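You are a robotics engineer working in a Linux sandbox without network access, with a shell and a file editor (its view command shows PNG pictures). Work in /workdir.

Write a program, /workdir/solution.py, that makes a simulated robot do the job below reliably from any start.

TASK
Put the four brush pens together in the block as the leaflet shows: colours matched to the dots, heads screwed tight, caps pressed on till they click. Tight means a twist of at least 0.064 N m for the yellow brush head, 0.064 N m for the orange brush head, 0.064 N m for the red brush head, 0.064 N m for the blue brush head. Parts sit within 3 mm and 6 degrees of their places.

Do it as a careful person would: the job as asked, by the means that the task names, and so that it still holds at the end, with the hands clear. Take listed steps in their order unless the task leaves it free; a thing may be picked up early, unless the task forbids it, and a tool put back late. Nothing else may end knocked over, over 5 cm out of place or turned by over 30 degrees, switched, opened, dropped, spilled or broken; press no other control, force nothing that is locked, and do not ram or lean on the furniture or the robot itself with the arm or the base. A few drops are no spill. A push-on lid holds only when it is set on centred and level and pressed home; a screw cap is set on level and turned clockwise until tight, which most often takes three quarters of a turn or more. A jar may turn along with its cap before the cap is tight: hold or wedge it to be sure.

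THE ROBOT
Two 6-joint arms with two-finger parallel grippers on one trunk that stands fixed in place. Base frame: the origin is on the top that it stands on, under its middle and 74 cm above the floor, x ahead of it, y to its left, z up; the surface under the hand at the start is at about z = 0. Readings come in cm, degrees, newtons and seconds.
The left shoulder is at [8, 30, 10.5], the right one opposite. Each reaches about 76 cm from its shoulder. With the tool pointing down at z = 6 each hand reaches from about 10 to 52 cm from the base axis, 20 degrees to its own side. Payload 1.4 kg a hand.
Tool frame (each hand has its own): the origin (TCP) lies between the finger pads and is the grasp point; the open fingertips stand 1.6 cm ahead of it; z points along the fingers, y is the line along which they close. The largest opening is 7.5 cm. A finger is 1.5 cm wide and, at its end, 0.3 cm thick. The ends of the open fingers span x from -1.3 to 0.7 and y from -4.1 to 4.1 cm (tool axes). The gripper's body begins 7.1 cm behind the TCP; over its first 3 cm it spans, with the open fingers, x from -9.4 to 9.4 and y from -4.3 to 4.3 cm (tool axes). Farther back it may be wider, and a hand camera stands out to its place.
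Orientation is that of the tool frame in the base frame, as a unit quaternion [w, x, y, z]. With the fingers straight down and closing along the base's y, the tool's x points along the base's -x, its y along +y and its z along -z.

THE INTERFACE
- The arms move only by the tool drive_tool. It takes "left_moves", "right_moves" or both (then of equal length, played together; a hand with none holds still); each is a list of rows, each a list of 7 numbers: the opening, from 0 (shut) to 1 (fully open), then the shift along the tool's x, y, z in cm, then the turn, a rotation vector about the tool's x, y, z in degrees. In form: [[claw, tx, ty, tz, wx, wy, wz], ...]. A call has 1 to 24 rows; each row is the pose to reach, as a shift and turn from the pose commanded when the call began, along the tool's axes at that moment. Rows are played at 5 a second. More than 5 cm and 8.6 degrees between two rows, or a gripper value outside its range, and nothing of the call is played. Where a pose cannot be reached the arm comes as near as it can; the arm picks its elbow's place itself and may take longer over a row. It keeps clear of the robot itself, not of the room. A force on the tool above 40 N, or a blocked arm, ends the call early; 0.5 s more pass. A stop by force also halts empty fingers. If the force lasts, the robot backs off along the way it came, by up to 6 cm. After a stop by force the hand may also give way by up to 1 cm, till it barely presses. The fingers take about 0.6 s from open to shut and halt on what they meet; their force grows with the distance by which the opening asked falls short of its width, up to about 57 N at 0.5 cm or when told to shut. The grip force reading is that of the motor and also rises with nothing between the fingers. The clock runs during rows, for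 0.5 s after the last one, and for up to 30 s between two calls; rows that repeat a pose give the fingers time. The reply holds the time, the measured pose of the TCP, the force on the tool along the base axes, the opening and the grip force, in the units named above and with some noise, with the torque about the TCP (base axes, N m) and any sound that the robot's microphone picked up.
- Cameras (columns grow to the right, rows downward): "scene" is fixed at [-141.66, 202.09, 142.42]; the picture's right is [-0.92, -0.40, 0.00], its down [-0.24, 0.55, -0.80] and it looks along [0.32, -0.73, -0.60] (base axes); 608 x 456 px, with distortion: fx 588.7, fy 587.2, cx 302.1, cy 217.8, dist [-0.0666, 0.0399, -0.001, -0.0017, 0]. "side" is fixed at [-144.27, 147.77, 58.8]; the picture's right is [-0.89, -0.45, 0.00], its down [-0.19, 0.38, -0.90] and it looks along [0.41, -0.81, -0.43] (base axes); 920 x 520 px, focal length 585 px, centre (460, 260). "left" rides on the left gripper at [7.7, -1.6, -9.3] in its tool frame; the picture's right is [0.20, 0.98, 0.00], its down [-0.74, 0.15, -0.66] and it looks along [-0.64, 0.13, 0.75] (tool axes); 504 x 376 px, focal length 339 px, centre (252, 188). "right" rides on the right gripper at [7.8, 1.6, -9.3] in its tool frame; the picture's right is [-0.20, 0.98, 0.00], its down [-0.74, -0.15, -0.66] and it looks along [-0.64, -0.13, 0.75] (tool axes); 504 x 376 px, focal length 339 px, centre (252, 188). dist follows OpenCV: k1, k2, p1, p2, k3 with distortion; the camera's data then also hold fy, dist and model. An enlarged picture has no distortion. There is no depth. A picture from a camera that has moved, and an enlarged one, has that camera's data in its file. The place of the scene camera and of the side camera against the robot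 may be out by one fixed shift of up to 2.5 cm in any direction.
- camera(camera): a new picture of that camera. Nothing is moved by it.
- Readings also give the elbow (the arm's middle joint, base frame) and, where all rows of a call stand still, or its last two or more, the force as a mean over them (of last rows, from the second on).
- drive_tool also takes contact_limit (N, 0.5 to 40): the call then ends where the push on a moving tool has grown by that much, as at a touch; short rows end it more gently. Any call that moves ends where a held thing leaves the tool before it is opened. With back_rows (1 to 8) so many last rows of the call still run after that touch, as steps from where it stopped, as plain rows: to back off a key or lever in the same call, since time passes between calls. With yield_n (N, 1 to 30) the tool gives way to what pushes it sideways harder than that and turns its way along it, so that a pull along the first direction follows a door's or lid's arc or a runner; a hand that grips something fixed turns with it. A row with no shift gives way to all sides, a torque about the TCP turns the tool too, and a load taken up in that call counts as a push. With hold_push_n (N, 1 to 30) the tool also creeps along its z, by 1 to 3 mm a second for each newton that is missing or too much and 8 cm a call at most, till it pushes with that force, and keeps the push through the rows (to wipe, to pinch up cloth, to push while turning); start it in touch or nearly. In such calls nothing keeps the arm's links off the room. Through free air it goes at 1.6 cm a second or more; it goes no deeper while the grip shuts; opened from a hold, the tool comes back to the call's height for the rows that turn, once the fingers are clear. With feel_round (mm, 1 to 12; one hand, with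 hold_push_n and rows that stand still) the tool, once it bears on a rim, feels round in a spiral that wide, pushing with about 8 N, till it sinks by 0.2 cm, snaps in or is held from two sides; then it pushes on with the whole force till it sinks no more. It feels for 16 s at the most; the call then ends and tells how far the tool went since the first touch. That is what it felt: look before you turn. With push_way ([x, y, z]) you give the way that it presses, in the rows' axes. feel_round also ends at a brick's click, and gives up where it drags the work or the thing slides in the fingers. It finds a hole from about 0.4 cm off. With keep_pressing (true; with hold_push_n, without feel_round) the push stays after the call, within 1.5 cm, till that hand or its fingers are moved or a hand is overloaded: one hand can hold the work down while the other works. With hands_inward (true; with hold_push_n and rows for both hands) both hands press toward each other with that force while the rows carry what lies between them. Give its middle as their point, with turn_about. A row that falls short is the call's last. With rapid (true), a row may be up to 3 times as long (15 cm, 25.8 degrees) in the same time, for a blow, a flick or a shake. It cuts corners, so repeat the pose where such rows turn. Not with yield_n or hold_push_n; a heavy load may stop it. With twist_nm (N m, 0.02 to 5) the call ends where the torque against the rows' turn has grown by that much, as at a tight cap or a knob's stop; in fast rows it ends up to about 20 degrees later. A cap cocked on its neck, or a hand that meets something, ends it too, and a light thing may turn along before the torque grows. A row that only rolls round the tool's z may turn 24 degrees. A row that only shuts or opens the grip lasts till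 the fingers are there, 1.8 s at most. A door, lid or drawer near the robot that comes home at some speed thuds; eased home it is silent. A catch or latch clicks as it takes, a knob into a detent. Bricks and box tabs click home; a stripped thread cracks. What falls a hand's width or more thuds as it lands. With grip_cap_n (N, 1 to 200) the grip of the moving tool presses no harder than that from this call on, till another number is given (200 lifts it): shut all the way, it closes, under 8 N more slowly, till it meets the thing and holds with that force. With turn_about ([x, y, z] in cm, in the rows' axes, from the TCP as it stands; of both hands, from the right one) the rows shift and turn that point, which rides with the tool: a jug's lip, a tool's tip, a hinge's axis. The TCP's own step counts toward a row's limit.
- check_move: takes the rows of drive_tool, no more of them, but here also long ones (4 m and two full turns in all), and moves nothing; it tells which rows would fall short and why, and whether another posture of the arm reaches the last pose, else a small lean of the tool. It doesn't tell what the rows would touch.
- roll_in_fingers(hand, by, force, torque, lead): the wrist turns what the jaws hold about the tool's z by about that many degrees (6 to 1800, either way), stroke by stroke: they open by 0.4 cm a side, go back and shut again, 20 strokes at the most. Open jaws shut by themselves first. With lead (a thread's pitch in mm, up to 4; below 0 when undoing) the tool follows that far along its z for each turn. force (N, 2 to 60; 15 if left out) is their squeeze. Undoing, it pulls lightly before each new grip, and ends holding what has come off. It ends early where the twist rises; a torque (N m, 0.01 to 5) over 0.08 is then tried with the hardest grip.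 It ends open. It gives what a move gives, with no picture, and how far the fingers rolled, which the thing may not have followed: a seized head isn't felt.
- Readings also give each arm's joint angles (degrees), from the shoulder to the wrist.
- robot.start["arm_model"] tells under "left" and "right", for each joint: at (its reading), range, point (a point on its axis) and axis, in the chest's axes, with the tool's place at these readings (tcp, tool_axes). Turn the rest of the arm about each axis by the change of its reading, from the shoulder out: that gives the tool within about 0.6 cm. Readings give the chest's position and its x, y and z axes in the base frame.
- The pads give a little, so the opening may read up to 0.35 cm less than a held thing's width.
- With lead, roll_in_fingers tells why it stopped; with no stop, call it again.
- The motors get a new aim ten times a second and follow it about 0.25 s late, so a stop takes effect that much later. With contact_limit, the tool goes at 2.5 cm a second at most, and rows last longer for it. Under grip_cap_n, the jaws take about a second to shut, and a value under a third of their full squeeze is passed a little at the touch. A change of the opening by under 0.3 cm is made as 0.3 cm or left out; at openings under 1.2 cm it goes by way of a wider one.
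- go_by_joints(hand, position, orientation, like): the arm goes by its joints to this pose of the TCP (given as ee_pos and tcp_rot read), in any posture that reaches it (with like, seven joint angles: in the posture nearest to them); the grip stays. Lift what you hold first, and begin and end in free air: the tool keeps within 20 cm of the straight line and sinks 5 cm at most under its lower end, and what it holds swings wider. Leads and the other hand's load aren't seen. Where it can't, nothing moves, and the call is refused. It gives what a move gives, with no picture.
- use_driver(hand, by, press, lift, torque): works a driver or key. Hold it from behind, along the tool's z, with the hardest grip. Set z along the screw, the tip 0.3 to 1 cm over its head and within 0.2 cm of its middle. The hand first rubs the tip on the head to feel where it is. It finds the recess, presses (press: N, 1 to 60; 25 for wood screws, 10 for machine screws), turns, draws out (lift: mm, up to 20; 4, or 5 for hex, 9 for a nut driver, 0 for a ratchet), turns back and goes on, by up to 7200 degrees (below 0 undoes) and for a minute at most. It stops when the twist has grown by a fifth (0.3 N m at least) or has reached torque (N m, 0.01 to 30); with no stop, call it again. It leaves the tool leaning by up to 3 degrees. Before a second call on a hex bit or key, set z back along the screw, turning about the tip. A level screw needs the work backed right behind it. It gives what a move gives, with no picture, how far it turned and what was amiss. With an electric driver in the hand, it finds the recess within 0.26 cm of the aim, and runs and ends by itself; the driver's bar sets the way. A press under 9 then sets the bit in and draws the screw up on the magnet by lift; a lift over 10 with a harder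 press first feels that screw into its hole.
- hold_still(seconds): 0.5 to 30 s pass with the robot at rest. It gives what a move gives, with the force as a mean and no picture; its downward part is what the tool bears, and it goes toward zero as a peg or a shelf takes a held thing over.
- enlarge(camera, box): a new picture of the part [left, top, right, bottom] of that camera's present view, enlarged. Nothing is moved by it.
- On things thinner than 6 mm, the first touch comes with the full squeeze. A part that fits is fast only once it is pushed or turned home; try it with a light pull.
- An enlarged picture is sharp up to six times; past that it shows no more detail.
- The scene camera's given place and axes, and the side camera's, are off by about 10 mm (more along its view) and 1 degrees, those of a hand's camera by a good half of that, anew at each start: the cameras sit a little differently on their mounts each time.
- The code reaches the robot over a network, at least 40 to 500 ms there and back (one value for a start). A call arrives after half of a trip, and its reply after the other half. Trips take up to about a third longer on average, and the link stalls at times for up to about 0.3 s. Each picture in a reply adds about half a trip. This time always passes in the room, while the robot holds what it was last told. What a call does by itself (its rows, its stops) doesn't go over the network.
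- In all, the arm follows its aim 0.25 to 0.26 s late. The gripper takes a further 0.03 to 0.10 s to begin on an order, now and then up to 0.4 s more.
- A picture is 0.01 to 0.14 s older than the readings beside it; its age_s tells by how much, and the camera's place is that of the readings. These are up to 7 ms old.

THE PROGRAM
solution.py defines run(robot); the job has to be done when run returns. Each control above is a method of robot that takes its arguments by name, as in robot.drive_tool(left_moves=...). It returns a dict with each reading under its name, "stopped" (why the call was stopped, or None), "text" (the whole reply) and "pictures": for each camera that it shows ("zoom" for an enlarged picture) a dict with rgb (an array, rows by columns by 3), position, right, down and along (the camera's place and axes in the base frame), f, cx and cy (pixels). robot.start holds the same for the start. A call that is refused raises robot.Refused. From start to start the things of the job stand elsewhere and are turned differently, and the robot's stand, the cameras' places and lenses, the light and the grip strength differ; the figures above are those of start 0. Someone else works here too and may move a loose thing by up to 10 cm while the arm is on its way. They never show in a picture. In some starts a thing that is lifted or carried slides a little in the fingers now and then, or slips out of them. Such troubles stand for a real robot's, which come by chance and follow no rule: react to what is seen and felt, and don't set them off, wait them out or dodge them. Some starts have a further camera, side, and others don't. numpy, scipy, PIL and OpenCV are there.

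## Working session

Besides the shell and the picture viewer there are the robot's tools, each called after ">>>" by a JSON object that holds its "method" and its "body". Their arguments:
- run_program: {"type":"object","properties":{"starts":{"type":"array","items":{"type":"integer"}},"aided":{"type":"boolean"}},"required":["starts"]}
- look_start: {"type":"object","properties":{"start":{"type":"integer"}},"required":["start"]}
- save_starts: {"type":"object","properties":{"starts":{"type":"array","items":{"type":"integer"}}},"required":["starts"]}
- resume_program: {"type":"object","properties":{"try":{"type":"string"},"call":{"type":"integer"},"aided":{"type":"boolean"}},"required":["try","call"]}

Start 0 reads:
t: 0.0
left_ee_pos: [39.96, 29.64, 13.03]
left_tcp_rot: [0.004, -0.004, 1.0, -0.004]
left_wrist_force: [-0.6, -1.0, 0.0]
left_wrist_torque: [-0.01, 0.03, -0.04]
left_grip_width: 7.5
left_gripper_force: 0.2
left_joint angles: [0.3, 24.8, 0.0, 73.0, 81.7, 89.5, 0.8]
left_elbow: [19.11, 29.89, 34.49]
right_ee_pos: [39.95, -29.68, 13.07]
right_tcp_rot: [0.003, 0.005, 1.0, 0.004]
right_wrist_force: [-0.8, -0.8, 0.5]
right_wrist_torque: [-0.02, 0.02, -0.06]
right_grip_width: 7.5
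right_gripper_force: 0.0
right_joint angles: [0.2, 24.8, 0.0, 72.9, 81.9, 89.5, 0.8]
right_elbow: [19.11, -29.91, 34.49]
chest position: [0.01, 0.01, 10.5]
chest axes: [[1.0, 0.0, 0.0], [0.0, 1.0, 0.0], [0.0, 0.0, 1.0]]
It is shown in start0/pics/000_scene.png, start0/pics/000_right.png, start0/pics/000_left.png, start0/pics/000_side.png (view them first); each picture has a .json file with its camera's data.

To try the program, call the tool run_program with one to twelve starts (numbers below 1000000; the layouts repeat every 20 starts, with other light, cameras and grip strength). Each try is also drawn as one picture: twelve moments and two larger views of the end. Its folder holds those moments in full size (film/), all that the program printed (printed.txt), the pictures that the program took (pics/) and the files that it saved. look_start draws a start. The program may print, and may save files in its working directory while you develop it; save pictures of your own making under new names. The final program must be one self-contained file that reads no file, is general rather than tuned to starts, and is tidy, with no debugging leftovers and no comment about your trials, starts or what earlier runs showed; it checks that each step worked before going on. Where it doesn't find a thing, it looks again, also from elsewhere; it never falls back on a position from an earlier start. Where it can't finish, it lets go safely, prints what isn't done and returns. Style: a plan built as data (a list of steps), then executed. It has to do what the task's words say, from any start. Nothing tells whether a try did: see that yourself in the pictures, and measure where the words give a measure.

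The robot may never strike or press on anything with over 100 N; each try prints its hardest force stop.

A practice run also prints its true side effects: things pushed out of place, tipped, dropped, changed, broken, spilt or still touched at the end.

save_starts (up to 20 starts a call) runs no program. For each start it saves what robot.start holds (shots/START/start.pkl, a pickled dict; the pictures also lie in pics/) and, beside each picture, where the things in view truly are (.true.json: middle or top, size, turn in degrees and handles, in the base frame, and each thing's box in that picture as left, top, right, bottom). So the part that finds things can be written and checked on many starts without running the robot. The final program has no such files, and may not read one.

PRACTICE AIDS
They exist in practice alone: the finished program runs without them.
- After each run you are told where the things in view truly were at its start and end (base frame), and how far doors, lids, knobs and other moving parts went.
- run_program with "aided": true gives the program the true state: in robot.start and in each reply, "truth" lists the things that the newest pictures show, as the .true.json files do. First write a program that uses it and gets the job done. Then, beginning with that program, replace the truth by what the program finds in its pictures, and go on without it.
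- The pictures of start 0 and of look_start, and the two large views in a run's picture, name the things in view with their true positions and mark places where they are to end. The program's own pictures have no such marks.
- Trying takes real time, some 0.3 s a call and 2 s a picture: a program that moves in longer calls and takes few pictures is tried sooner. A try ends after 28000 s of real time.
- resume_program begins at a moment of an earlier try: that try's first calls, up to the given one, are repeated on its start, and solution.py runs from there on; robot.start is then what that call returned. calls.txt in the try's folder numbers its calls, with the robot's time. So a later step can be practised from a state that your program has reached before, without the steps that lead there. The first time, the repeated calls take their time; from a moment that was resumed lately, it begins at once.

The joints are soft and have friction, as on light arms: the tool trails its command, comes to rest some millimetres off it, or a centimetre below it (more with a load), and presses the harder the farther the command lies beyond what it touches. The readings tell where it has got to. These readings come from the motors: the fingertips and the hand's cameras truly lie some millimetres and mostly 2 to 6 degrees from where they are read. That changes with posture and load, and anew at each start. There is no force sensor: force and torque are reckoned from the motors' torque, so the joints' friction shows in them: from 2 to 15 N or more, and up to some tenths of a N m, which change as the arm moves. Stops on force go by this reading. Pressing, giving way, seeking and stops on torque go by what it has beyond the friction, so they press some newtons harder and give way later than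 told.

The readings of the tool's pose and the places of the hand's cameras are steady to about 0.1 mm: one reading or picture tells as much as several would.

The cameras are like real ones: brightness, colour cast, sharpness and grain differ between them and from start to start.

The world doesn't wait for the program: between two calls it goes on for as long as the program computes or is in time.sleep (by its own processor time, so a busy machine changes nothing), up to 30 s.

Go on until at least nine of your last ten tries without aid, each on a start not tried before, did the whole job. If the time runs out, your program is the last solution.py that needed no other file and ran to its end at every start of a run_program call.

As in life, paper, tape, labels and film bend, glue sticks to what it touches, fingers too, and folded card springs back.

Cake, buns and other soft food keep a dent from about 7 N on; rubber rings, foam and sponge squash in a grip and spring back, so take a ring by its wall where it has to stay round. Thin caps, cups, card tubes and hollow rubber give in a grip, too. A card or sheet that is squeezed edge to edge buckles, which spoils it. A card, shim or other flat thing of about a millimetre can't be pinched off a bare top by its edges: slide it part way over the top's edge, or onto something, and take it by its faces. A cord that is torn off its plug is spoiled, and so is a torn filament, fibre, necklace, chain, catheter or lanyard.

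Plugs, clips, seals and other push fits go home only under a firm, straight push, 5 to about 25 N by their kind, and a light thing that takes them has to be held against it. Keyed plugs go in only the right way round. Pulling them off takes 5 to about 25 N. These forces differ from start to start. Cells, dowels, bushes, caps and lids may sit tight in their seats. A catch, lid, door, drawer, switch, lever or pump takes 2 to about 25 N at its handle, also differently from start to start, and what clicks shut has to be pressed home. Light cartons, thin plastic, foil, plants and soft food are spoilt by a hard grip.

```bash
cd /workdir && ls -laR . | head -60 && for f in start0/pics/*.json; do echo $f; cat $f; echo; done; nproc; free -g; python3 -c "import cv2, scipy, numpy; print(cv2.__version__, scipy.__version__, numpy.__version__)"
```

```text
.:
total 16
drwxr-xr-x  4 agent agent 4096 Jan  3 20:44 .
drwxr-xr-x 22 root  root  4096 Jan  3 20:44 ..
drwxr-xr-x  2 agent agent 4096 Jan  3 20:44 pics
drwxr-xr-x  3 agent agent 4096 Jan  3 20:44 start0

./pics:
total 8
drwxr-xr-x 2 agent agent 4096 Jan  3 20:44 .
drwxr-xr-x 4 agent agent 4096 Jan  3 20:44 ..

./start0:
total 12
drwxr-xr-x 3 agent agent 4096 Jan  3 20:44 .
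drwxr-xr-x 4 agent agent 4096 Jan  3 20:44 ..
drwxr-xr-x 2 agent agent 4096 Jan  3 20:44 pics

./start0/pics:
total 1708
drwxr-xr-x 2 agent agent   4096 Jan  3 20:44 .
drwxr-xr-x 3 agent agent   4096 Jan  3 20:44 ..
-rw-r--r-- 1 agent agent    195 Jan  1  1970 000_left.json
-rw-r--r-- 1 agent agent 235721 Jan  1  1970 000_left.png
-rw-r--r-- 1 agent agent    196 Jan  1  1970 000_right.json
-rw-r--r-- 1 agent agent 213392 Jan  1  1970 000_right.png
-rw-r--r-- 1 agent agent    279 Jan  1  1970 000_scene.json
-rw-r--r-- 1 agent agent 486788 Jan  1  1970 000_scene.png
-rw-r--r-- 1 agent agent    198 Jan  1  1970 000_side.json
-rw-r--r-- 1 agent agent 782274 Jan  1  1970 000_side.png
start0/pics/000_left.json
{"position": [32.18, 28.09, 22.38], "right": [-0.2121, 0.9772, -0.0103], "down": [0.7304, 0.1655, 0.6627], "along": [0.6493, 0.133, -0.7489], "f": 339.3, "cx": 252.0, "cy": 188.0, "age_s": 0.052}
start0/pics/000_right.json
{"position": [32.24, -28.0, 22.38], "right": [0.2125, 0.9771, 0.0105], "down": [0.7315, -0.1662, 0.6613], "along": [0.6479, -0.1329, -0.7501], "f": 339.3, "cx": 252.0, "cy": 188.0, "age_s": 0.023}
start0/pics/000_scene.json
{"position": [-141.66, 202.09, 142.42], "right": [-0.9171, -0.3986, 0.0], "down": [-0.2395, 0.5509, -0.7994], "along": [0.3187, -0.7332, -0.6007], "f": 588.7, "cx": 302.1, "cy": 217.8, "fy": 587.2, "dist": [-0.0666, 0.0399, -0.001, -0.0017, 0], "model": "radial", "age_s": 0.098}
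start0/pics/000_side.json
{"position": [-144.27, 147.77, 58.8], "right": [-0.8928, -0.4505, 0.0], "down": [-0.1939, 0.3841, -0.9027], "along": [0.4067, -0.8059, -0.4303], "f": 584.8, "cx": 460.0, "cy": 260.0, "age_s": 0.046}
2
               total        used        free      shared  buff/cache   available
Mem:               3           0           3           0           0           3
Swap:              0           0           0
4.12.0 1.16.1 2.3.5
```

View /workdir/start0/pics/000_scene.png

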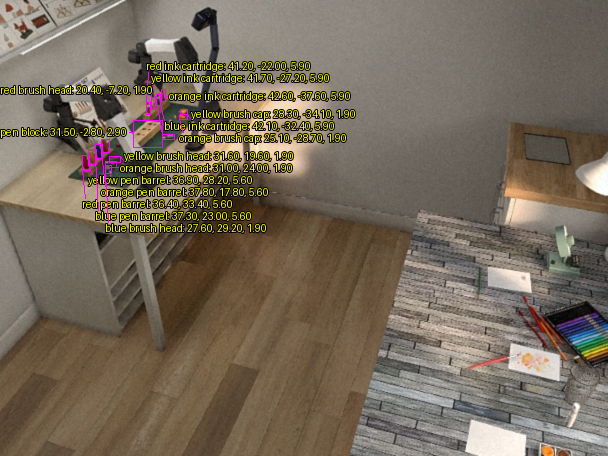

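View /workdir/start0/pics/000_right.png

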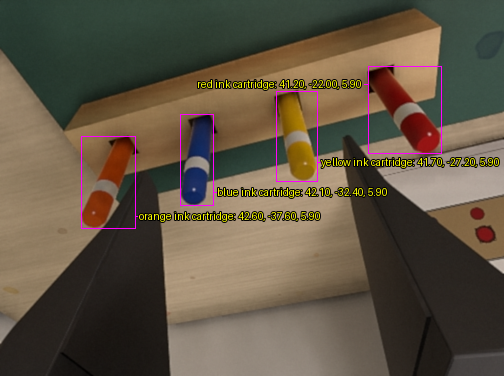

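View /workdir/start0/pics/000_left.png

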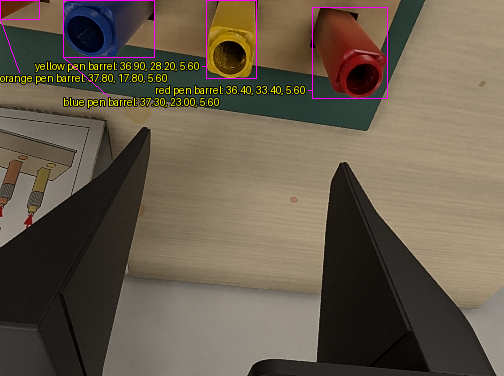

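View /workdir/start0/pics/000_side.png

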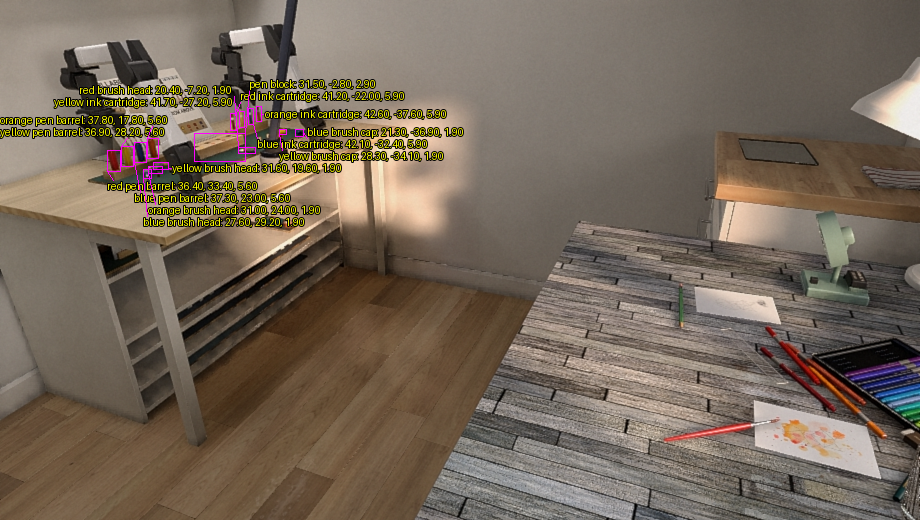

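>>> {"method": "save_starts", "body": {"starts": [0,1,2,3,4,5,6,7,8,9,10,11,12,13,14,15,16,17,18,19]}}

```text
shots/0: start.pkl, pics/000_scene.true.json, pics/000_right.true.json, pics/000_left.true.json, pics/000_side.true.json
shots/1: start.pkl, pics/000_scene.true.json, pics/000_right.true.json, pics/000_left.true.json, pics/000_side.true.json
shots/2: start.pkl, pics/000_scene.true.json, pics/000_right.true.json, pics/000_left.true.json, pics/000_side.true.json
shots/3: start.pkl, pics/000_scene.true.json, pics/000_right.true.json, pics/000_left.true.json, pics/000_side.true.json
shots/4: start.pkl, pics/000_scene.true.json, pics/000_right.true.json, pics/000_left.true.json, pics/000_side.true.json
shots/5: start.pkl, pics/000_scene.true.json, pics/000_right.true.json, pics/000_left.true.json, pics/000_side.true.json
shots/6: start.pkl, pics/000_scene.true.json, pics/000_right.true.json, pics/000_left.true.json, pics/000_side.true.json
shots/7: start.pkl, pics/000_scene.true.json, pics/000_right.true.json, pics/000_left.true.json, pics/000_side.true.json
shots/8: start.pkl, pics/000_scene.true.json, pics/000_right.true.json, pics/000_left.true.json, pics/000_side.true.json
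shots/9: start.pkl, pics/000_scene.true.json, pics/000_right.true.json, pics/000_left.true.json, pics/000_side.true.json
shots/10: start.pkl, pics/000_scene.true.json, pics/000_right.true.json, pics/000_left.true.json, pics/000_side.true.json
shots/11: start.pkl, pics/000_scene.true.json, pics/000_right.true.json, pics/000_left.true.json, pics/000_side.true.json
shots/12: start.pkl, pics/000_scene.true.json, pics/000_right.true.json, pics/000_left.true.json, pics/000_side.true.json
shots/13: start.pkl, pics/000_scene.true.json, pics/000_right.true.json, pics/000_left.true.json, pics/000_side.true.json
shots/14: start.pkl, pics/000_scene.true.json, pics/000_right.true.json, pics/000_left.true.json, pics/000_side.true.json
shots/15: start.pkl, pics/000_scene.true.json, pics/000_right.true.json, pics/000_left.true.json, pics/000_side.true.json
shots/16: start.pkl, pics/000_scene.true.json, pics/000_right.true.json, pics/000_left.true.json, pics/000_side.true.json
shots/17: start.pkl, pics/000_scene.true.json, pics/000_right.true.json, pics/000_left.true.json, pics/000_side.true.json
shots/18: start.pkl, pics/000_scene.true.json, pics/000_right.true.json, pics/000_left.true.json, pics/000_side.true.json
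shots/19: start.pkl, pics/000_scene.true.json, pics/000_right.true.json, pics/000_left.true.json, pics/000_side.true.json
```

>>> {"method": "look_start", "body": {"start": 1}}

```text
t: 0.0
left_ee_pos: [39.9, 29.59, 13.05]
left_tcp_rot: [0.004, -0.003, 1.0, -0.005]
left_wrist_force: [-0.7, 0.1, 0.1]
left_wrist_torque: [0.01, 0.04, 0.04]
left_grip_width: 7.5
left_gripper_force: 0.0
left_joint angles: [0.3, 24.7, 0.0, 73.0, 81.8, 89.4, 0.7]
left_elbow: [19.01, 29.89, 34.5]
right_ee_pos: [39.97, -29.67, 13.07]
right_tcp_rot: [0.004, 0.004, 1.0, 0.004]
right_wrist_force: [-0.1, 0.0, 0.1]
right_wrist_torque: [-0.02, 0.02, 0.01]
right_grip_width: 7.5
right_gripper_force: 0.0
right_joint angles: [0.2, 24.8, 0.0, 72.9, 81.9, 89.6, 0.7]
right_elbow: [19.09, -29.88, 34.5]
chest position: [-0.01, -0.01, 10.49]
chest axes: [[1.0, 0.0, 0.0], [0.0, 1.0, 0.0], [0.0, 0.0, 1.0]]
head pan, tilt: [-0.6, 59.6]
pictures: runs/002_start1/pics/000_scene.png, runs/002_start1/pics/000_right.png, runs/002_start1/pics/000_left.png, runs/002_start1/pics/000_side.png
```

```bash
cd /workdir && cat shots/0/pics/000_scene.true.json; echo; python3 -c "
import pickle
d=pickle.load(open('shots/0/start.pkl','rb'))
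for k,v in d.items():
    if k=='pictures':
        for c,p in v.items(): print(c,{a:(b.shape if a=='rgb' else b) for a,b in p.items()})
    else: print(k,':',v)
"
```

```text
{"time_s": 0.0, "things": [{"name": "yellow pen barrel", "centre": [36.9, 28.2, 5.6], "size": [1.8, 1.8, 8.6], "yaw": -85.0, "tilt": 0, "foot_top_z": [1.3, 9.9], "box": [88, 149, 96, 164]}, {"name": "yellow ink cartridge", "centre": [41.7, -27.2, 5.9], "size": [1.2, 1.2, 9.2], "yaw": -85.0, "tilt": 0, "foot_top_z": [1.3, 10.5], "box": [151, 97, 155, 109]}, {"name": "orange pen barrel", "centre": [37.8, 17.8, 5.6], "size": [1.8, 1.8, 8.6], "yaw": -85.0, "tilt": 0, "foot_top_z": [1.3, 9.9], "box": [101, 139, 109, 152]}, {"name": "orange ink cartridge", "centre": [42.6, -37.6, 5.9], "size": [1.2, 1.2, 9.2], "yaw": -85.0, "tilt": 0, "foot_top_z": [1.3, 10.5], "box": [161, 89, 165, 101]}, {"name": "red pen barrel", "centre": [36.4, 33.4, 5.6], "size": [1.8, 1.8, 8.6], "yaw": -85.0, "tilt": 0, "foot_top_z": [1.3, 9.9], "box": [82, 155, 89, 170]}, {"name": "red ink cartridge", "centre": [41.2, -22.0, 5.9], "size": [1.2, 1.2, 9.2], "yaw": -85.0, "tilt": 0, "foot_top_z": [1.3, 10.5], "box": [146, 102, 150, 114]}, {"name": "blue pen barrel", "centre": [37.3, 23.0, 5.6], "size": [1.8, 1.8, 8.6], "yaw": -85.0, "tilt": 0, "foot_top_z": [1.3, 9.9], "box": [95, 144, 102, 158]}, {"name": "blue ink cartridge", "centre": [42.1, -32.4, 5.9], "size": [1.2, 1.2, 9.2], "yaw": -85.0, "tilt": 0, "foot_top_z": [1.3, 10.5], "box": [156, 94, 160, 105]}, {"name": "yellow brush head", "centre": [31.6, 19.6, 1.9], "size": [2.2, 2.1, 5.8], "yaw": -14.0, "tilt": 90, "foot_top_z": [0.9, 3.0], "box": [109, 156, 120, 162]}, {"name": "yellow brush cap", "centre": [28.3, -34.1, 1.9], "size": [2.0, 1.9, 3.7], "yaw": 177.0, "tilt": 90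, "foot_top_z": [0.9, 2.8], "box": [180, 109, 187, 114]}, {"name": "orange brush head", "centre": [31.0, 24.0, 1.9], "size": [2.2, 2.1, 5.8], "yaw": 86.0, "tilt": 90, "foot_top_z": [0.9, 3.0], "box": [105, 161, 116, 167]}, {"name": "orange brush cap", "centre": [25.1, -28.7, 1.9], "size": [2.0, 1.9, 3.7], "yaw": 86.0, "tilt": 90, "foot_top_z": [0.9, 2.8], "box": [179, 114, 187, 119]}, {"name": "red brush head", "centre": [20.4, -7.2, 1.9], "size": [2.2, 2.1, 5.8], "yaw": 129.0, "tilt": 90, "foot_top_z": [0.9, 3.0], "box": [162, 134, 174, 139]}, {"name": "blue brush head", "centre": [27.6, 29.2, 1.9], "size": [2.2, 2.1, 5.8], "yaw": -126.0, "tilt": 90, "foot_top_z": [0.9, 3.0], "box": [105, 165, 111, 173]}, {"name": "blue brush cap", "centre": [21.3, -36.9, 1.9], "size": [2.0, 1.9, 3.7], "yaw": 65.0, "tilt": 90, "foot_top_z": [0.9, 2.8]}, {"name": "pen block", "centre": [31.5, -2.8, 2.9], "size": [23.6, 7.6, 4.0], "yaw": -85.0, "tilt": 0, "foot_top_z": [0.9, 4.9], "box": [133, 120, 162, 147]}]}
stopped : None
text : t: 0.0
left_ee_pos: [39.96, 29.64, 13.03]
left_tcp_rot: [0.004, -0.004, 1.0, -0.004]
left_wrist_force: [-0.6, -1.0, 0.0]
left_wrist_torque: [-0.01, 0.03, -0.04]
left_grip_width: 7.5
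left_gripper_force: 0.2
left_joint angles: [0.3, 24.8, 0.0, 73.0, 81.7, 89.5, 0.8]
left_elbow: [19.11, 29.89, 34.49]
right_ee_pos: [39.95, -29.68, 13.07]
right_tcp_rot: [0.003, 0.005, 1.0, 0.004]
right_wrist_force: [-0.8, -0.8, 0.5]
right_wrist_torque: [-0.02, 0.02, -0.06]
right_grip_width: 7.5
right_gripper_force: 0.0
right_joint angles: [0.2, 24.8, 0.0, 72.9, 81.9, 89.5, 0.8]
right_elbow: [19.11, -29.91, 34.49]
chest position: [0.01, 0.01, 10.5]
chest axes: [[1.0, 0.0, 0.0], [0.0, 1.0, 0.0], [0.0, 0.0, 1.0]]
t : 0.0
left_ee_pos : [39.96, 29.64, 13.03]
left_tcp_rot : [0.004, -0.004, 1.0, -0.004]
left_wrist_force : [-0.6, -1.0, 0.0]
left_wrist_torque : [-0.01, 0.03, -0.04]
left_grip_width : 7.5
left_gripper_force : 0.2
left_joint angles : [0.3, 24.8, 0.0, 73.0, 81.7, 89.5, 0.8]
left_elbow : [19.11, 29.89, 34.49]
right_ee_pos : [39.95, -29.68, 13.07]
right_tcp_rot : [0.003, 0.005, 1.0, 0.004]
right_wrist_force : [-0.8, -0.8, 0.5]
right_wrist_torque : [-0.02, 0.02, -0.06]
right_grip_width : 7.5
right_gripper_force : 0.0
right_joint angles : [0.2, 24.8, 0.0, 72.9, 81.9, 89.5, 0.8]
right_elbow : [19.11, -29.91, 34.49]
chest position : [0.01, 0.01, 10.5]
chest axes : [[1.0, 0.0, 0.0], [0.0, 1.0, 0.0], [0.0, 0.0, 1.0]]
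scene {'position': array([-141.66,  202.09,  142.42]), 'right': array([-0.9171, -0.3986,  0.    ]), 'down': array([-0.2395,  0.5509, -0.7994]), 'along': array([ 0.3187, -0.7332, -0.6007]), 'f': 588.7, 'cx': 302.1, 'cy': 217.8, 'fy': 587.2, 'dist': array([-0.0666,  0.0399, -0.001 , -0.0017,  0.    ]), 'model': 'radial', 'age_s': 0.098, 'rgb': (456, 608, 3)}
right {'position': array([ 32.24, -28.  ,  22.38]), 'right': array([0.2125, 0.9771, 0.0105]), 'down': array([ 0.7315, -0.1662,  0.6613]), 'along': array([ 0.6479, -0.1329, -0.7501]), 'f': 339.3, 'cx': 252.0, 'cy': 188.0, 'age_s': 0.023, 'rgb': (376, 504, 3)}
left {'position': array([32.18, 28.09, 22.38]), 'right': array([-0.2121,  0.9772, -0.0103]), 'down': array([0.7304, 0.1655, 0.6627]), 'along': array([ 0.6493,  0.133 , -0.7489]), 'f': 339.3, 'cx': 252.0, 'cy': 188.0, 'age_s': 0.052, 'rgb': (376, 504, 3)}
side {'position': array([-144.27,  147.77,   58.8 ]), 'right': array([-0.8928, -0.4505,  0.    ]), 'down': array([-0.1939,  0.3841, -0.9027]), 'along': array([ 0.4067, -0.8059, -0.4303]), 'f': 584.8, 'cx': 460.0, 'cy': 260.0, 'age_s': 0.046, 'rgb': (520, 920, 3)}
arm_model : {'left': {'at': [0.28, 24.76, 0.0, 73.01, 81.71, 89.5, 0.8], 'range': [[-148.0, 173.0], [-88.0, 118.0], [0.0, 0.0], [2.0, 175.0], [-88.0, 88.0], [2.0, 178.0], [-118.0, 118.0]], 'point': [[6.0, 30.0, -4.09], [8.0, 29.99, 0.0], [8.0, 29.99, 0.0], [19.06, 29.93, 23.98], [44.14, 29.81, 26.61], [48.16, 29.8, 19.24], [44.24, 29.79, 15.68]], 'axis': [[0.0, 0.0, -1.0], [0.0048, 1.0, 0.0], [0.0, 0.0, 0.0], [0.0048, 1.0, 0.0], [0.0048, 1.0, 0.0], [0.9999, -0.0048, 0.0091], [-0.0091, 0.0088, 0.9999]], 'slides': [False, False, False, False, False, False, False], 'tcp': [39.96, 29.63, 2.54], 'tool_axes': [[-0.9999, -0.0091, -0.009], [-0.009, 0.9999, -0.0089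], [0.0091, -0.0088, -0.9999]]}, 'right': {'at': [0.23, 24.83, 0.0, 72.89, 81.86, 89.54, 0.82], 'range': [[-148.0, 173.0], [-88.0, 118.0], [0.0, 0.0], [2.0, 175.0], [-88.0, 88.0], [2.0, 178.0], [-118.0, 118.0]], 'point': [[6.0, -30.0, -4.09], [8.0, -29.99, 0.0], [8.0, -29.99, 0.0], [19.08, -29.94, 23.96], [44.17, -29.84, 26.62], [48.17, -29.83, 19.25], [44.25, -29.82, 15.69]], 'axis': [[0.0, 0.0, 1.0], [-0.004, 1.0, 0.0], [0.0, 0.0, 0.0], [-0.004, 1.0, 0.0], [-0.004, 1.0, 0.0], [-1.0, -0.004, -0.0075], [0.0075, 0.0081, -0.9999]], 'slides': [False, False, False, False, False, False, False], 'tcp': [39.95, -29.67, 2.56], 'tool_axes': [[-0.9999, 0.0102, -0.0074], [0.0102, 0.9999, 0.0082], [0.0075, 0.0081, -0.9999]]}}
```

View /workdir/runs/002_start1/pics/000_scene.png

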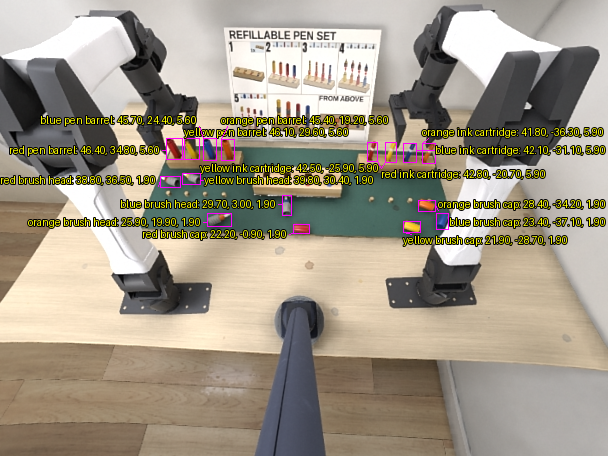

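View /workdir/runs/002_start1/pics/000_side.png

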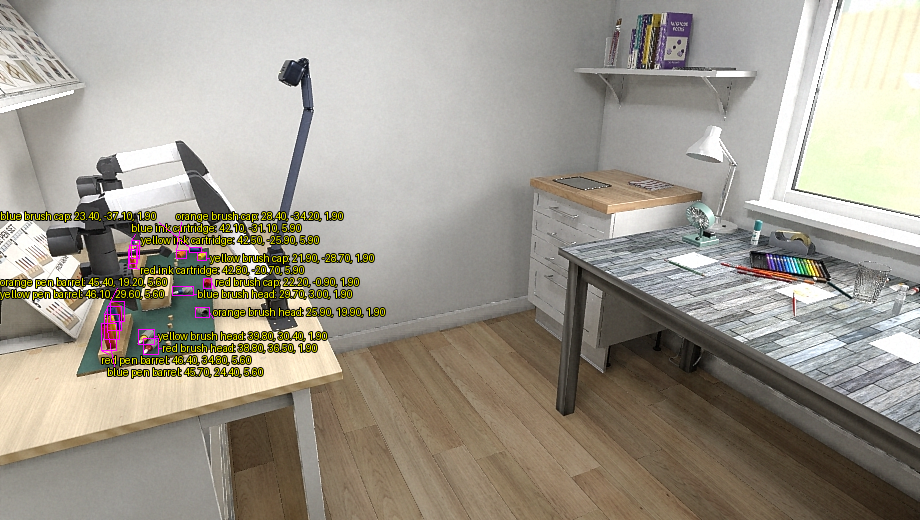

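```bash
cd /workdir && mkdir -p tools view && cat > tools/summ.py <<'E'
import pickle,json,glob,numpy as np
for s in range(20):
    d=pickle.load(open(f'shots/{s}/start.pkl','rb'))
    T={}
    for f in glob.glob(f'shots/{s}/pics/*.true.json'):
        for t in json.load(open(f))['things']: T[t['name']]=t
    p=d['pictures']
    print('==',s,'scene',p['scene']['position'],p['scene']['f'],p['scene']['rgb'].shape,'side',p['side']['position'] if 'side' in p else None,'hand f',p['left']['f'],p['right']['f'],p['left']['rgb'].shape, d.get('head pan, tilt'),d['left_ee_pos'],d['right_ee_pos'],d['chest position'])
    for k in ['pen block']:
        if k in T: print('  block',T[k]['centre'],T[k]['size'],T[k]['yaw'])
    for kind in ['pen barrel','ink cartridge','brush head','brush cap']:
        L=[t for n,t in T.items() if n.endswith(kind)]
        print('  ',kind[-6:],L[0]['size'] if L else None,' '.join(f"{t['name'].split()[0]}{tuple(t['centre'])}y{t['yaw']:.0f}t{t['tilt']}".replace(' ','') for t in L))
    o=[n for n in T if not any(n.endswith(k) for k in ['pen barrel','ink cartridge','brush head','brush cap','pen block'])]
    if o: print('   other',[(n,T[n]['centre'],T[n]['size']) for n in o])
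E
python3 tools/summ.py
python3 - <<'E'
import pickle,numpy as np,cv2
ims=[]
for s in range(20):
    d=pickle.load(open(f'/workdir/shots/{s}/start.pkl','rb'))
    im=cv2.resize(d['pictures']['scene']['rgb'],(400,300))[:,:,::-1].copy()
    cv2.putText(im,str(s),(5,20),0,0.7,(0,0,255),2)
    ims.append(im)
cv2.imwrite('/workdir/view/scenes.png',np.vstack([np.hstack(ims[i*5:i*5+5]) for i in range(4)]))
E
```

```text
== 0 scene [-141.66  202.09  142.42] 588.7 (456, 608, 3) side [-144.27  147.77   58.8 ] hand f 339.3 339.3 (376, 504, 3) None [39.96, 29.64, 13.03] [39.95, -29.68, 13.07] [0.01, 0.01, 10.5]
  block [31.5, -2.8, 2.9] [23.6, 7.6, 4.0] -85.0
   barrel [1.8, 1.8, 8.6] yellow(36.9,28.2,5.6)y-85t0 orange(37.8,17.8,5.6)y-85t0 red(36.4,33.4,5.6)y-85t0 blue(37.3,23.0,5.6)y-85t0
   tridge [1.2, 1.2, 9.2] yellow(41.7,-27.2,5.9)y-85t0 orange(42.6,-37.6,5.9)y-85t0 red(41.2,-22.0,5.9)y-85t0 blue(42.1,-32.4,5.9)y-85t0
   h head [2.2, 2.1, 5.8] yellow(31.6,19.6,1.9)y-14t90 orange(31.0,24.0,1.9)y86t90 red(20.4,-7.2,1.9)y129t90 blue(27.6,29.2,1.9)y-126t90
   sh cap [2.0, 1.9, 3.7] yellow(28.3,-34.1,1.9)y177t90 orange(25.1,-28.7,1.9)y86t90 blue(21.3,-36.9,1.9)y65t90
== 1 scene [-7.27 -0.09 59.44] 261.1 (456, 608, 3) side [ 26.26 172.07  68.79] hand f 339.3 339.3 (376, 504, 3) [-0.6, 59.6] [39.9, 29.59, 13.05] [39.97, -29.67, 13.07] [-0.01, -0.01, 10.49]
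   barrel [1.8, 1.8, 8.6] yellow(46.1,29.6,5.6)y-94t0 orange(45.4,19.2,5.6)y-94t0 red(46.4,34.8,5.6)y-94t0 blue(45.7,24.4,5.6)y-94t0
   tridge [1.2, 1.2, 9.2] yellow(42.5,-25.9,5.9)y-94t0 orange(41.8,-36.3,5.9)y-94t0 red(42.8,-20.7,5.9)y-94t0 blue(42.1,-31.1,5.9)y-94t0
   h head [2.2, 2.1, 5.8] yellow(39.8,30.4,1.9)y151t90 orange(25.9,19.9,1.9)y24t90 red(38.8,36.5,1.9)y157t90 blue(29.7,3.0,1.9)y93t90
   sh cap [2.0, 1.9, 3.7] yellow(21.9,-28.7,1.9)y156t90 orange(28.4,-34.2,1.9)y153t90 red(22.2,-0.9,1.9)y-9t90 blue(23.4,-37.1,1.9)y-123t90
== 2 scene [-95.84 155.47 116.71] 337.5 (456, 608, 3) side [ 29.3  202.28  92.9 ] hand f 339.3 339.3 (376, 504, 3) None [39.95, 29.69, 13.03] [39.9, -29.71, 13.07] [-0.02, 0.01, 10.51]
   barrel [1.8, 1.8, 8.6] yellow(44.6,30.0,5.6)y-95t0 orange(43.8,19.6,5.6)y-95t0 red(45.0,35.2,5.6)y-95t0 blue(44.2,24.8,5.6)y-95t0
   tridge [1.2, 1.2, 9.2] yellow(40.2,-25.4,5.9)y-95t0 orange(39.4,-35.8,5.9)y-95t0 red(40.6,-20.2,5.9)y-95t0 blue(39.8,-30.6,5.9)y-95t0
   h head [2.2, 2.1, 5.8] yellow(38.2,31.2,1.9)y130t90 orange(26.0,41.9,1.9)y97t90 red(25.6,-9.4,1.9)y33t90 blue(39.7,38.1,1.9)y-38t90
   sh cap [2.0, 1.9, 3.7] yellow(27.8,-29.6,2.8)y-95t0 orange(24.4,-26.4,1.9)y-17t90 red(31.4,-31.9,1.9)y161t90 blue(24.4,-36.6,1.9)y124t90
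== 3 scene [-112.53  175.24  125.32] 488.6 (456, 608, 3) side [-135.82  156.71   41.69] hand f 339.3 339.3 (376, 504, 3) None [39.97, 29.63, 13.02] [39.96, -29.64, 13.07] [0.0, -0.0, 10.5]
  block [32.2, -9.4, 2.9] [23.6, 7.6, 4.0] -91.0
   barrel [1.8, 1.8, 8.6] yellow(40.9,20.8,5.6)y-91t0 orange(40.7,10.4,5.6)y-91t0 red(41.0,26.0,5.6)y-91t0 blue(40.8,15.6,5.6)y-91t0
   tridge [1.2, 1.2, 9.2] yellow(39.7,-34.7,5.9)y-91t0 orange(39.5,-45.1,5.9)y-91t0 red(39.8,-29.5,5.9)y-91t0 blue(39.6,-39.9,5.9)y-91t0
   h head [2.2, 2.1, 5.8] yellow(23.6,-14.3,1.9)y31t90 orange(34.0,35.8,1.0)y66t90 red(39.4,-21.6,1.9)y-84t90 blue(34.9,16.6,1.9)y27t90
   sh cap [2.0, 1.9, 3.7] yellow(22.5,-42.2,1.9)y-101t90 red(23.5,-3.6,1.9)y-158t90 blue(21.1,-37.9,1.9)y102t90
== 4 scene [-44.15 167.39 122.6 ] 332.5 (456, 608, 3) side [ 15.65 221.54  70.71] hand f 339.3 339.3 (376, 504, 3) None [39.91, 29.67, 13.19] [40.04, -29.72, 13.17] [0.02, 0.01, 10.52]
   barrel [1.8, 1.8, 8.6] yellow(42.0,38.6,5.6)y-93t0 orange(41.5,28.2,5.6)y-93t0 red(42.3,43.8,5.6)y-93t0 blue(41.8,33.4,5.6)y-93t0
   tridge [1.2, 1.2, 9.2] yellow(39.4,-16.9,5.9)y-93t0 orange(38.9,-27.3,5.9)y-93t0 red(39.6,-11.7,5.9)y-93t0 blue(39.1,-22.1,5.9)y-93t0
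   h head [2.2, 2.1, 5.8] yellow(22.3,39.9,1.9)y35t90 orange(25.0,30.8,1.9)y73t90 red(36.0,45.3,1.9)y-83t90 blue(21.1,7.6,1.9)y-83t90
   sh cap [2.0, 1.9, 3.7] yellow(24.3,-19.6,1.9)y100t90 orange(18.3,-26.8,1.9)y55t90 red(22.9,-12.1,1.9)y-177t90 blue(25.8,-25.5,1.9)y128t90
== 5 scene [ 40.4  126.57 134.42] 324.8 (456, 608, 3) side [-22.43 204.41  58.54] hand f 339.3 339.3 (376, 504, 3) None [23.66, 49.38, 12.24] [39.89, -29.7, 13.1] [0.01, 0.01, 10.51]
   barrel [1.8, 1.8, 8.6] yellow(45.6,42.0,5.6)y-95t0 orange(44.7,31.6,5.6)y-95t0 red(46.1,47.2,5.6)y-95t0 blue(45.2,36.8,5.6)y-95t0
   tridge [1.2, 1.2, 9.2] yellow(40.5,-13.4,5.9)y-95t0 orange(39.5,-23.7,5.9)y-95t0 red(41.0,-8.2,5.9)y-95t0 blue(40.0,-18.6,5.9)y-95t0
   h head [2.2, 2.1, 5.8] yellow(42.0,45.1,1.9)y158t90 orange(45.2,53.9,1.2)y159t87 red(22.3,11.4,1.9)y169t90 blue(49.2,36.3,1.9)y165t90
   sh cap [2.0, 1.9, 3.7] yellow(25.5,-23.1,1.9)y164t90 orange(23.0,-14.0,1.9)y-44t90 red(26.8,-3.2,1.9)y-78t90 blue(19.6,-23.4,1.9)y-81t90
== 6 scene [ 35.04  98.5  143.16] 317.7 (456, 608, 3) side [-153.83  142.35   84.32] hand f 339.3 339.3 (376, 504, 3) None [39.92, 29.66, 13.11] [39.93, -29.7, 13.06] [0.01, 0.01, 10.5]
   barrel [1.8, 1.8, 8.6] yellow(38.5,39.7,5.6)y-88t0 orange(38.9,29.3,5.6)y-88t0 red(38.4,44.9,5.6)y-88t0 blue(38.7,34.5,5.6)y-88t0
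   tridge [1.2, 1.2, 9.2] yellow(40.5,-15.9,5.9)y-88t0 orange(40.9,-26.3,5.9)y-88t0 red(40.4,-10.7,5.9)y-88t0 blue(40.7,-21.1,5.9)y-88t0
   h head [2.2, 2.1, 5.8] yellow(21.3,14.9,1.9)y140t90 orange(38.7,23.5,1.9)y-87t90 red(29.1,41.0,1.9)y-21t90 blue(19.3,46.1,1.9)y-129t90
   sh cap [2.0, 1.9, 3.7] yellow(27.4,-19.3,1.9)y152t90 orange(20.4,-17.4,1.9)y10t90 red(26.5,-37.0,1.0)y73t90 blue(22.2,-27.5,1.9)y-132t90
== 7 scene [ 28.75 111.53 149.68] 311.3 (456, 608, 3) side [-118.23  -18.37  150.29] hand f 339.3 339.3 (376, 504, 3) None [21.96, 50.66, 11.57] [39.88, -29.68, 13.09] [-0.0, 0.01, 10.49]
   barrel [1.8, 1.8, 8.6] yellow(44.5,42.0,5.6)y-94t0 orange(43.7,31.6,5.6)y-94t0 red(44.9,47.2,5.6)y-94t0 blue(44.1,36.8,5.6)y-94t0
   tridge [1.2, 1.2, 9.2] yellow(40.2,-13.4,5.9)y-94t0 orange(39.4,-23.8,5.9)y-94t0 red(40.6,-8.2,5.9)y-94t0 blue(39.8,-18.6,5.9)y-94t0
   h head [2.2, 2.1, 5.8] yellow(34.3,52.7,1.9)y56t90 orange(44.6,60.0,1.0)y77t90 red(50.9,35.1,1.9)y55t90 blue(31.7,27.2,1.9)y49t90
   sh cap [2.0, 1.9, 3.7] yellow(26.2,-21.4,1.9)y-67t90 orange(23.7,-14.9,1.9)y-49t90 red(43.9,-11.7,1.9)y154t90 blue(20.8,-22.6,1.9)y11t90
== 8 scene [-54.91 120.08 150.85] 375.2 (456, 608, 3) side [-111.45  194.22   95.25] hand f 339.3 339.3 (376, 504, 3) None [39.9, 29.66, 13.0] [39.98, -29.71, 13.07] [-0.01, 0.0, 10.5]
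  block [36.2, -8.1, 2.9] [23.6, 7.6, 4.0] -92.0
   barrel [1.8, 1.8, 8.6] yellow(45.5,21.9,5.6)y-92t0 orange(45.0,11.5,5.6)y-92t0 red(45.7,27.1,5.6)y-92t0 blue(45.2,16.7,5.6)y-92t0
   tridge [1.2, 1.2, 9.2] yellow(43.1,-33.6,5.9)y-92t0 orange(42.6,-44.0,5.9)y-92t0 red(43.3,-28.4,5.9)y-92t0 blue(42.9,-38.8,5.9)y-92t0
   h head [2.2, 2.1, 5.8] yellow(35.9,25.5,1.9)y-31t90 orange(27.3,-1.8,1.9)y27t90 red(30.8,25.2,1.9)y-96t90 blue(49.2,22.0,1.9)y-18t90
   sh cap [2.0, 1.9, 3.7] orange(21.3,-34.6,1.9)y123t90 red(23.7,-24.9,1.9)y57t90 blue(24.1,-39.8,1.9)y-98t90
== 9 scene [-104.24  173.09  144.43] 428.9 (456, 608, 3) side [-163.35  186.57   51.06] hand f 339.3 339.3 (376, 504, 3) None [39.96, 29.64, 11.98] [39.96, -29.7, 13.05] [-0.01, 0.01, 10.5]
  block [35.7, -1.6, 2.9] [23.6, 7.6, 4.0] -93.0
   barrel [1.8, 1.8, 8.6] yellow(45.4,28.4,5.6)y-93t0 orange(44.8,18.0,5.6)y-93t0 red(45.6,33.5,5.6)y-93t0 blue(45.1,23.2,5.6)y-93t0
   tridge [1.2, 1.2, 9.2] yellow(42.4,-27.2,5.9)y-93t0 orange(41.8,-37.5,5.9)y-93t0 red(42.6,-22.0,5.9)y-93t0 blue(42.1,-32.4,5.9)y-93t0
   h head [2.2, 2.1, 5.8] yellow(49.6,32.4,1.9)y5t90 orange(24.0,30.6,1.9)y-178t90 red(39.5,39.1,1.9)y78t90 blue(37.6,13.8,1.9)y89t90
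   sh cap [2.0, 1.9, 3.7] blue(20.0,-34.0,1.9)y127t90
   other [('fox picture', [35.5, 45.0, -13.2], [10.8, 0.2, 12.8]), ('pen board', [35.7, -1.6, 2.2], [82.0, 30.0, 4.3])]
== 10 scene [-70.12 146.34 131.48] 343.6 (456, 608, 3) side [-12.63 217.17  65.01] hand f 339.3 339.3 (376, 504, 3) None [39.97, 29.58, 13.01] [39.94, -29.64, 13.06] [-0.0, -0.01, 10.5]
   barrel [1.8, 1.8, 8.6] yellow(35.8,36.1,5.6)y-87t0 orange(36.4,25.8,5.6)y-87t0 red(35.5,41.3,5.6)y-87t0 blue(36.1,31.0,5.6)y-87t0
   tridge [1.2, 1.2, 9.2] yellow(39.1,-19.4,5.9)y-87t0 orange(39.8,-29.7,5.9)y-87t0 red(38.8,-14.2,5.9)y-87t0 blue(39.4,-24.5,5.9)y-87t0
   h head [2.2, 2.1, 5.8] yellow(32.2,32.2,1.9)y4t90 orange(20.5,42.6,1.9)y-176t90 red(15.1,23.2,1.9)y178t90 blue(41.6,40.2,1.9)y45t90
   sh cap [2.0, 1.9, 3.7] yellow(25.4,-27.1,1.9)y24t90 red(19.9,18.8,1.9)y64t90 blue(25.7,-31.7,1.9)y-54t90
   other [('pen leaflet', [57.3, 8.0, 13.3], [42.0, 19.3, 26.5])]
== 11 scene [  0.24 123.24 149.23] 334.8 (456, 608, 3) side [-85.68 221.39  83.96] hand f 339.3 339.3 (376, 504, 3) None [39.96, 29.65, 13.04] [39.94, -29.72, 13.08] [-0.01, -0.0, 10.48]
   barrel [1.8, 1.8, 8.6] yellow(39.6,45.2,5.6)y-87t0 orange(40.1,34.8,5.6)y-87t0 red(39.4,50.3,5.6)y-87t0 blue(39.9,40.0,5.6)y-87t0
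   tridge [1.2, 1.2, 9.2] yellow(42.2,-10.4,5.9)y-87t0 orange(42.7,-20.8,5.9)y-87t0 red(42.0,-5.2,5.9)y-87t0 blue(42.5,-15.6,5.9)y-87t0
   h head [2.2, 2.1, 5.8] yellow(31.7,45.1,1.9)y-13t90 orange(44.7,44.3,1.9)y163t90 red(23.8,16.7,1.9)y-21t90 blue(24.4,54.2,1.9)y77t90
   sh cap [2.0, 1.9, 3.7] yellow(28.2,-22.3,1.9)y-51t90 orange(26.5,-13.4,1.9)y178t90 red(19.8,19.0,1.9)y126t90 blue(21.6,-21.0,1.9)y-108t90
== 12 scene [-53.14 129.3  143.11] 354.3 (456, 608, 3) side [-81.57 174.66  69.76] hand f 339.3 339.3 (376, 504, 3) None [39.91, 29.62, 13.04] [39.98, -29.69, 13.08] [-0.0, 0.0, 10.49]
  block [33.2, -4.3, 2.9] [23.6, 7.6, 4.0] -89.0
   barrel [1.8, 1.8, 8.6] yellow(40.9,26.2,5.6)y-89t0 orange(41.0,15.8,5.6)y-89t0 red(40.8,31.4,5.6)y-89t0 blue(40.9,21.0,5.6)y-89t0
   tridge [1.2, 1.2, 9.2] yellow(41.5,-29.4,5.9)y-89t0 orange(41.7,-39.8,5.9)y-89t0 red(41.5,-24.2,5.9)y-89t0 blue(41.6,-34.6,5.9)y-89t0
   h head [2.2, 2.1, 5.8] yellow(26.0,5.1,1.9)y11t90 orange(36.8,18.7,1.9)y153t90 red(40.1,6.4,1.9)y-159t90 blue(33.6,35.8,1.9)y-92t90
   sh cap [2.0, 1.9, 3.7] yellow(30.4,-36.7,1.9)y-104t90 red(26.5,-14.9,1.9)y136t90 blue(21.6,-42.3,1.9)y-65t90
== 13 scene [-137.61  142.33  151.01] 404.2 (456, 608, 3) side [-154.8   136.55   72.33] hand f 339.3 339.3 (376, 504, 3) None [39.96, 29.62, 13.15] [39.95, -29.66, 13.07] [-0.02, -0.01, 10.5]
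  block [32.1, 0.4, 2.9] [23.6, 7.6, 4.0] -85.0
   barrel [1.8, 1.8, 8.6] yellow(37.4,31.4,5.6)y-85t0 orange(38.3,21.1,5.6)y-85t0 red(36.9,36.6,5.6)y-85t0 blue(37.8,26.3,5.6)y-85t0
   tridge [1.2, 1.2, 9.2] yellow(42.3,-23.9,5.9)y-85t0 orange(43.2,-34.3,5.9)y-85t0 red(41.8,-18.8,5.9)y-85t0 blue(42.8,-29.1,5.9)y-85t0
   h head [2.2, 2.1, 5.8] orange(28.2,26.0,1.9)y154t90 red(20.6,0.0,1.9)y-57t90 blue(15.9,35.4,1.9)y17t90
   sh cap None 
   other [('pen board', [32.1, 0.4, 2.2], [82.0, 30.0, 4.3]), ('pen leaflet', [60.1, -2.2, 13.3], [42.0, 19.3, 26.5]), ('framing board', [31.4, 30.5, -19.0], [60.0, 20.0, 2.9])]
== 14 scene [-86.65 142.36 132.39] 374.4 (456, 608, 3) side [-116.64  170.82   69.16] hand f 339.3 339.3 (376, 504, 3) None [39.95, 29.63, 12.22] [39.93, -29.66, 13.17] [0.01, 0.01, 10.49]
   barrel [1.8, 1.8, 8.6] yellow(39.9,35.9,5.6)y-88t0 orange(40.2,25.5,5.6)y-88t0 red(39.7,41.1,5.6)y-88t0 blue(40.0,30.7,5.6)y-88t0
   tridge [1.2, 1.2, 9.2] yellow(41.8,-19.7,5.9)y-88t0 orange(42.1,-30.1,5.9)y-88t0 red(41.6,-14.5,5.9)y-88t0 blue(42.0,-24.9,5.9)y-88t0
   h head [2.2, 2.1, 5.8] yellow(20.8,8.5,1.9)y-32t90 orange(21.8,25.1,1.9)y-122t90 red(23.1,33.6,1.9)y-115t90 blue(18.8,37.5,1.9)y15t90
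   sh cap [2.0, 1.9, 3.7] yellow(28.6,-32.8,1.9)y-173t90 orange(23.6,-30.2,1.9)y107t90 red(40.1,16.5,1.9)y-116t90 blue(22.5,-25.0,1.9)y-51t90
== 15 scene [-53.46 130.05 148.11] 370.5 (456, 608, 3) side [-73.88 177.69  81.08] hand f 339.3 339.3 (376, 504, 3) None [39.95, 29.62, 11.64] [39.89, -29.65, 13.08] [0.01, -0.02, 10.48]
   barrel [1.8, 1.8, 8.6] yellow(46.2,28.9,5.6)y-93t0 orange(45.6,18.5,5.6)y-93t0 red(46.4,34.1,5.6)y-93t0 blue(45.9,23.7,5.6)y-93t0
   tridge [1.2, 1.2, 9.2] yellow(43.2,-26.7,5.9)y-93t0 orange(42.7,-37.0,5.9)y-93t0 red(43.5,-21.5,5.9)y-93t0 blue(43.0,-31.9,5.9)y-93t0
   h head [2.2, 2.1, 5.8] yellow(32.4,33.0,1.9)y114t90 orange(48.6,39.3,1.9)y-122t90 red(44.5,44.2,1.0)y63t90 blue(42.5,33.0,1.9)y154t90
   sh cap [2.0, 1.9, 3.7] yellow(26.7,-32.2,1.9)y33t90 orange(25.3,-38.1,1.9)y-14t90 red(33.1,-45.9,1.0)y116t90 blue(23.7,-27.8,1.9)y5t90
== 16 scene [-5.78 -1.18 61.05] 270.8 (456, 608, 3) side [ 19.26 187.15  42.52] hand f 339.3 339.3 (376, 504, 3) [-6.6, 49.9] [39.95, 29.65, 13.02] [39.96, -29.65, 13.07] [-0.0, 0.02, 10.49]
   barrel [1.8, 1.8, 8.6] yellow(44.2,32.5,5.6)y-96t0 orange(43.2,22.1,5.6)y-96t0 red(44.7,37.7,5.6)y-96t0 blue(43.7,27.3,5.6)y-96t0
   tridge [1.2, 1.2, 9.2] yellow(38.8,-22.8,5.9)y-96t0 orange(37.8,-33.2,5.9)y-96t0 red(39.3,-17.7,5.9)y-96t0 blue(38.3,-28.0,5.9)y-96t0
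   h head [2.2, 2.1, 5.8] yellow(30.3,31.7,1.9)y55t90 orange(41.6,15.6,1.9)y-139t90 red(26.4,19.2,1.9)y-6t90 blue(26.0,36.8,1.9)y106t90
   sh cap [2.0, 1.9, 3.7] yellow(19.8,-24.5,1.9)y-165t90 orange(23.7,-24.8,1.9)y-4t90 red(36.4,-14.8,1.9)y-17t90 blue(20.1,-32.3,1.9)y5t90
== 17 scene [-35.94 132.72 147.32] 347.2 (456, 608, 3) side [-35.82 187.55  67.99] hand f 339.3 339.3 (376, 504, 3) None [39.95, 29.67, 12.2] [39.88, -29.65, 13.03] [-0.01, -0.02, 10.5]
  block [33.9, 1.9, 2.9] [23.6, 7.6, 4.0] -92.0
   barrel [1.8, 1.8, 8.6] yellow(42.7,32.0,5.6)y-92t0 orange(42.5,21.6,5.6)y-92t0 red(42.9,37.2,5.6)y-92t0 blue(42.6,26.8,5.6)y-92t0
   tridge [1.2, 1.2, 9.2] yellow(41.2,-23.6,5.9)y-92t0 orange(40.9,-33.9,5.9)y-92t0 red(41.4,-18.4,5.9)y-92t0 blue(41.1,-28.7,5.9)y-92t0
   h head [2.2, 2.1, 5.8] yellow(22.4,35.6,1.9)y52t90 orange(24.7,18.3,1.9)y50t90 red(37.1,16.8,1.9)y173t90 blue(30.8,42.2,1.9)y-120t90
   sh cap [2.0, 1.9, 3.7] yellow(19.2,-34.5,1.9)y-13t90 red(44.3,-34.1,1.9)y179t90 blue(21.9,-23.2,1.9)y26t90
== 18 scene [-50.42 131.39 139.56] 347.9 (456, 608, 3) side [-139.26  184.27   85.67] hand f 339.3 339.3 (376, 504, 3) None [39.98, 29.64, 11.76] [39.94, -29.69, 13.06] [0.01, -0.0, 10.5]
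  block [34.1, -7.1, 2.9] [23.6, 7.6, 4.0] -90.0
   barrel [1.8, 1.8, 8.6] yellow(42.1,23.3,5.6)y-90t0 orange(42.1,12.9,5.6)y-90t0 red(42.1,28.5,5.6)y-90t0 blue(42.1,18.1,5.6)y-90t0
   tridge [1.2, 1.2, 9.2] yellow(42.1,-32.3,5.9)y-90t0 orange(42.1,-42.7,5.9)y-90t0 red(42.1,-27.1,5.9)y-90t0 blue(42.1,-37.5,5.9)y-90t0
   h head [2.2, 2.1, 5.8] yellow(47.9,25.8,1.9)y173t90 orange(26.1,16.7,1.9)y1t90 red(47.9,19.1,1.9)y-79t90 blue(25.0,34.0,1.9)y174t90
   sh cap [2.0, 1.9, 3.7] orange(30.1,-32.3,2.8)y-90t0 red(22.7,-31.5,1.9)y-95t90
   other [('pen board', [34.1, -7.1, 2.2], [82.0, 30.0, 4.3])]
== 19 scene [-21.75 123.03 138.15] 335.3 (456, 608, 3) side [-138.46   86.79  137.71] hand f 339.3 339.3 (376, 504, 3) None [39.94, 29.66, 10.97] [39.94, -29.65, 13.04] [0.02, -0.01, 10.48]
   barrel [1.8, 1.8, 8.6] yellow(37.5,27.7,5.6)y-84t0 orange(38.6,17.4,5.6)y-84t0 red(36.9,32.9,5.6)y-84t0 blue(38.0,22.6,5.6)y-84t0
   tridge [1.2, 1.2, 9.2] yellow(43.5,-27.5,5.9)y-84t0 orange(44.6,-37.9,5.9)y-84t0 red(42.9,-22.4,5.9)y-84t0 blue(44.1,-32.7,5.9)y-84t0
   h head [2.2, 2.1, 5.8] yellow(19.5,25.0,1.9)y132t90 orange(15.8,32.0,1.9)y171t90 red(31.6,15.9,1.9)y-109t90 blue(32.6,33.9,1.9)y161t90
   sh cap [2.0, 1.9, 3.7] yellow(29.9,-39.7,1.9)y101t90 orange(31.6,-28.8,2.8)y-84t0 red(49.1,-28.6,1.9)y-152t90 blue(25.2,-31.6,1.9)y-3t90
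```

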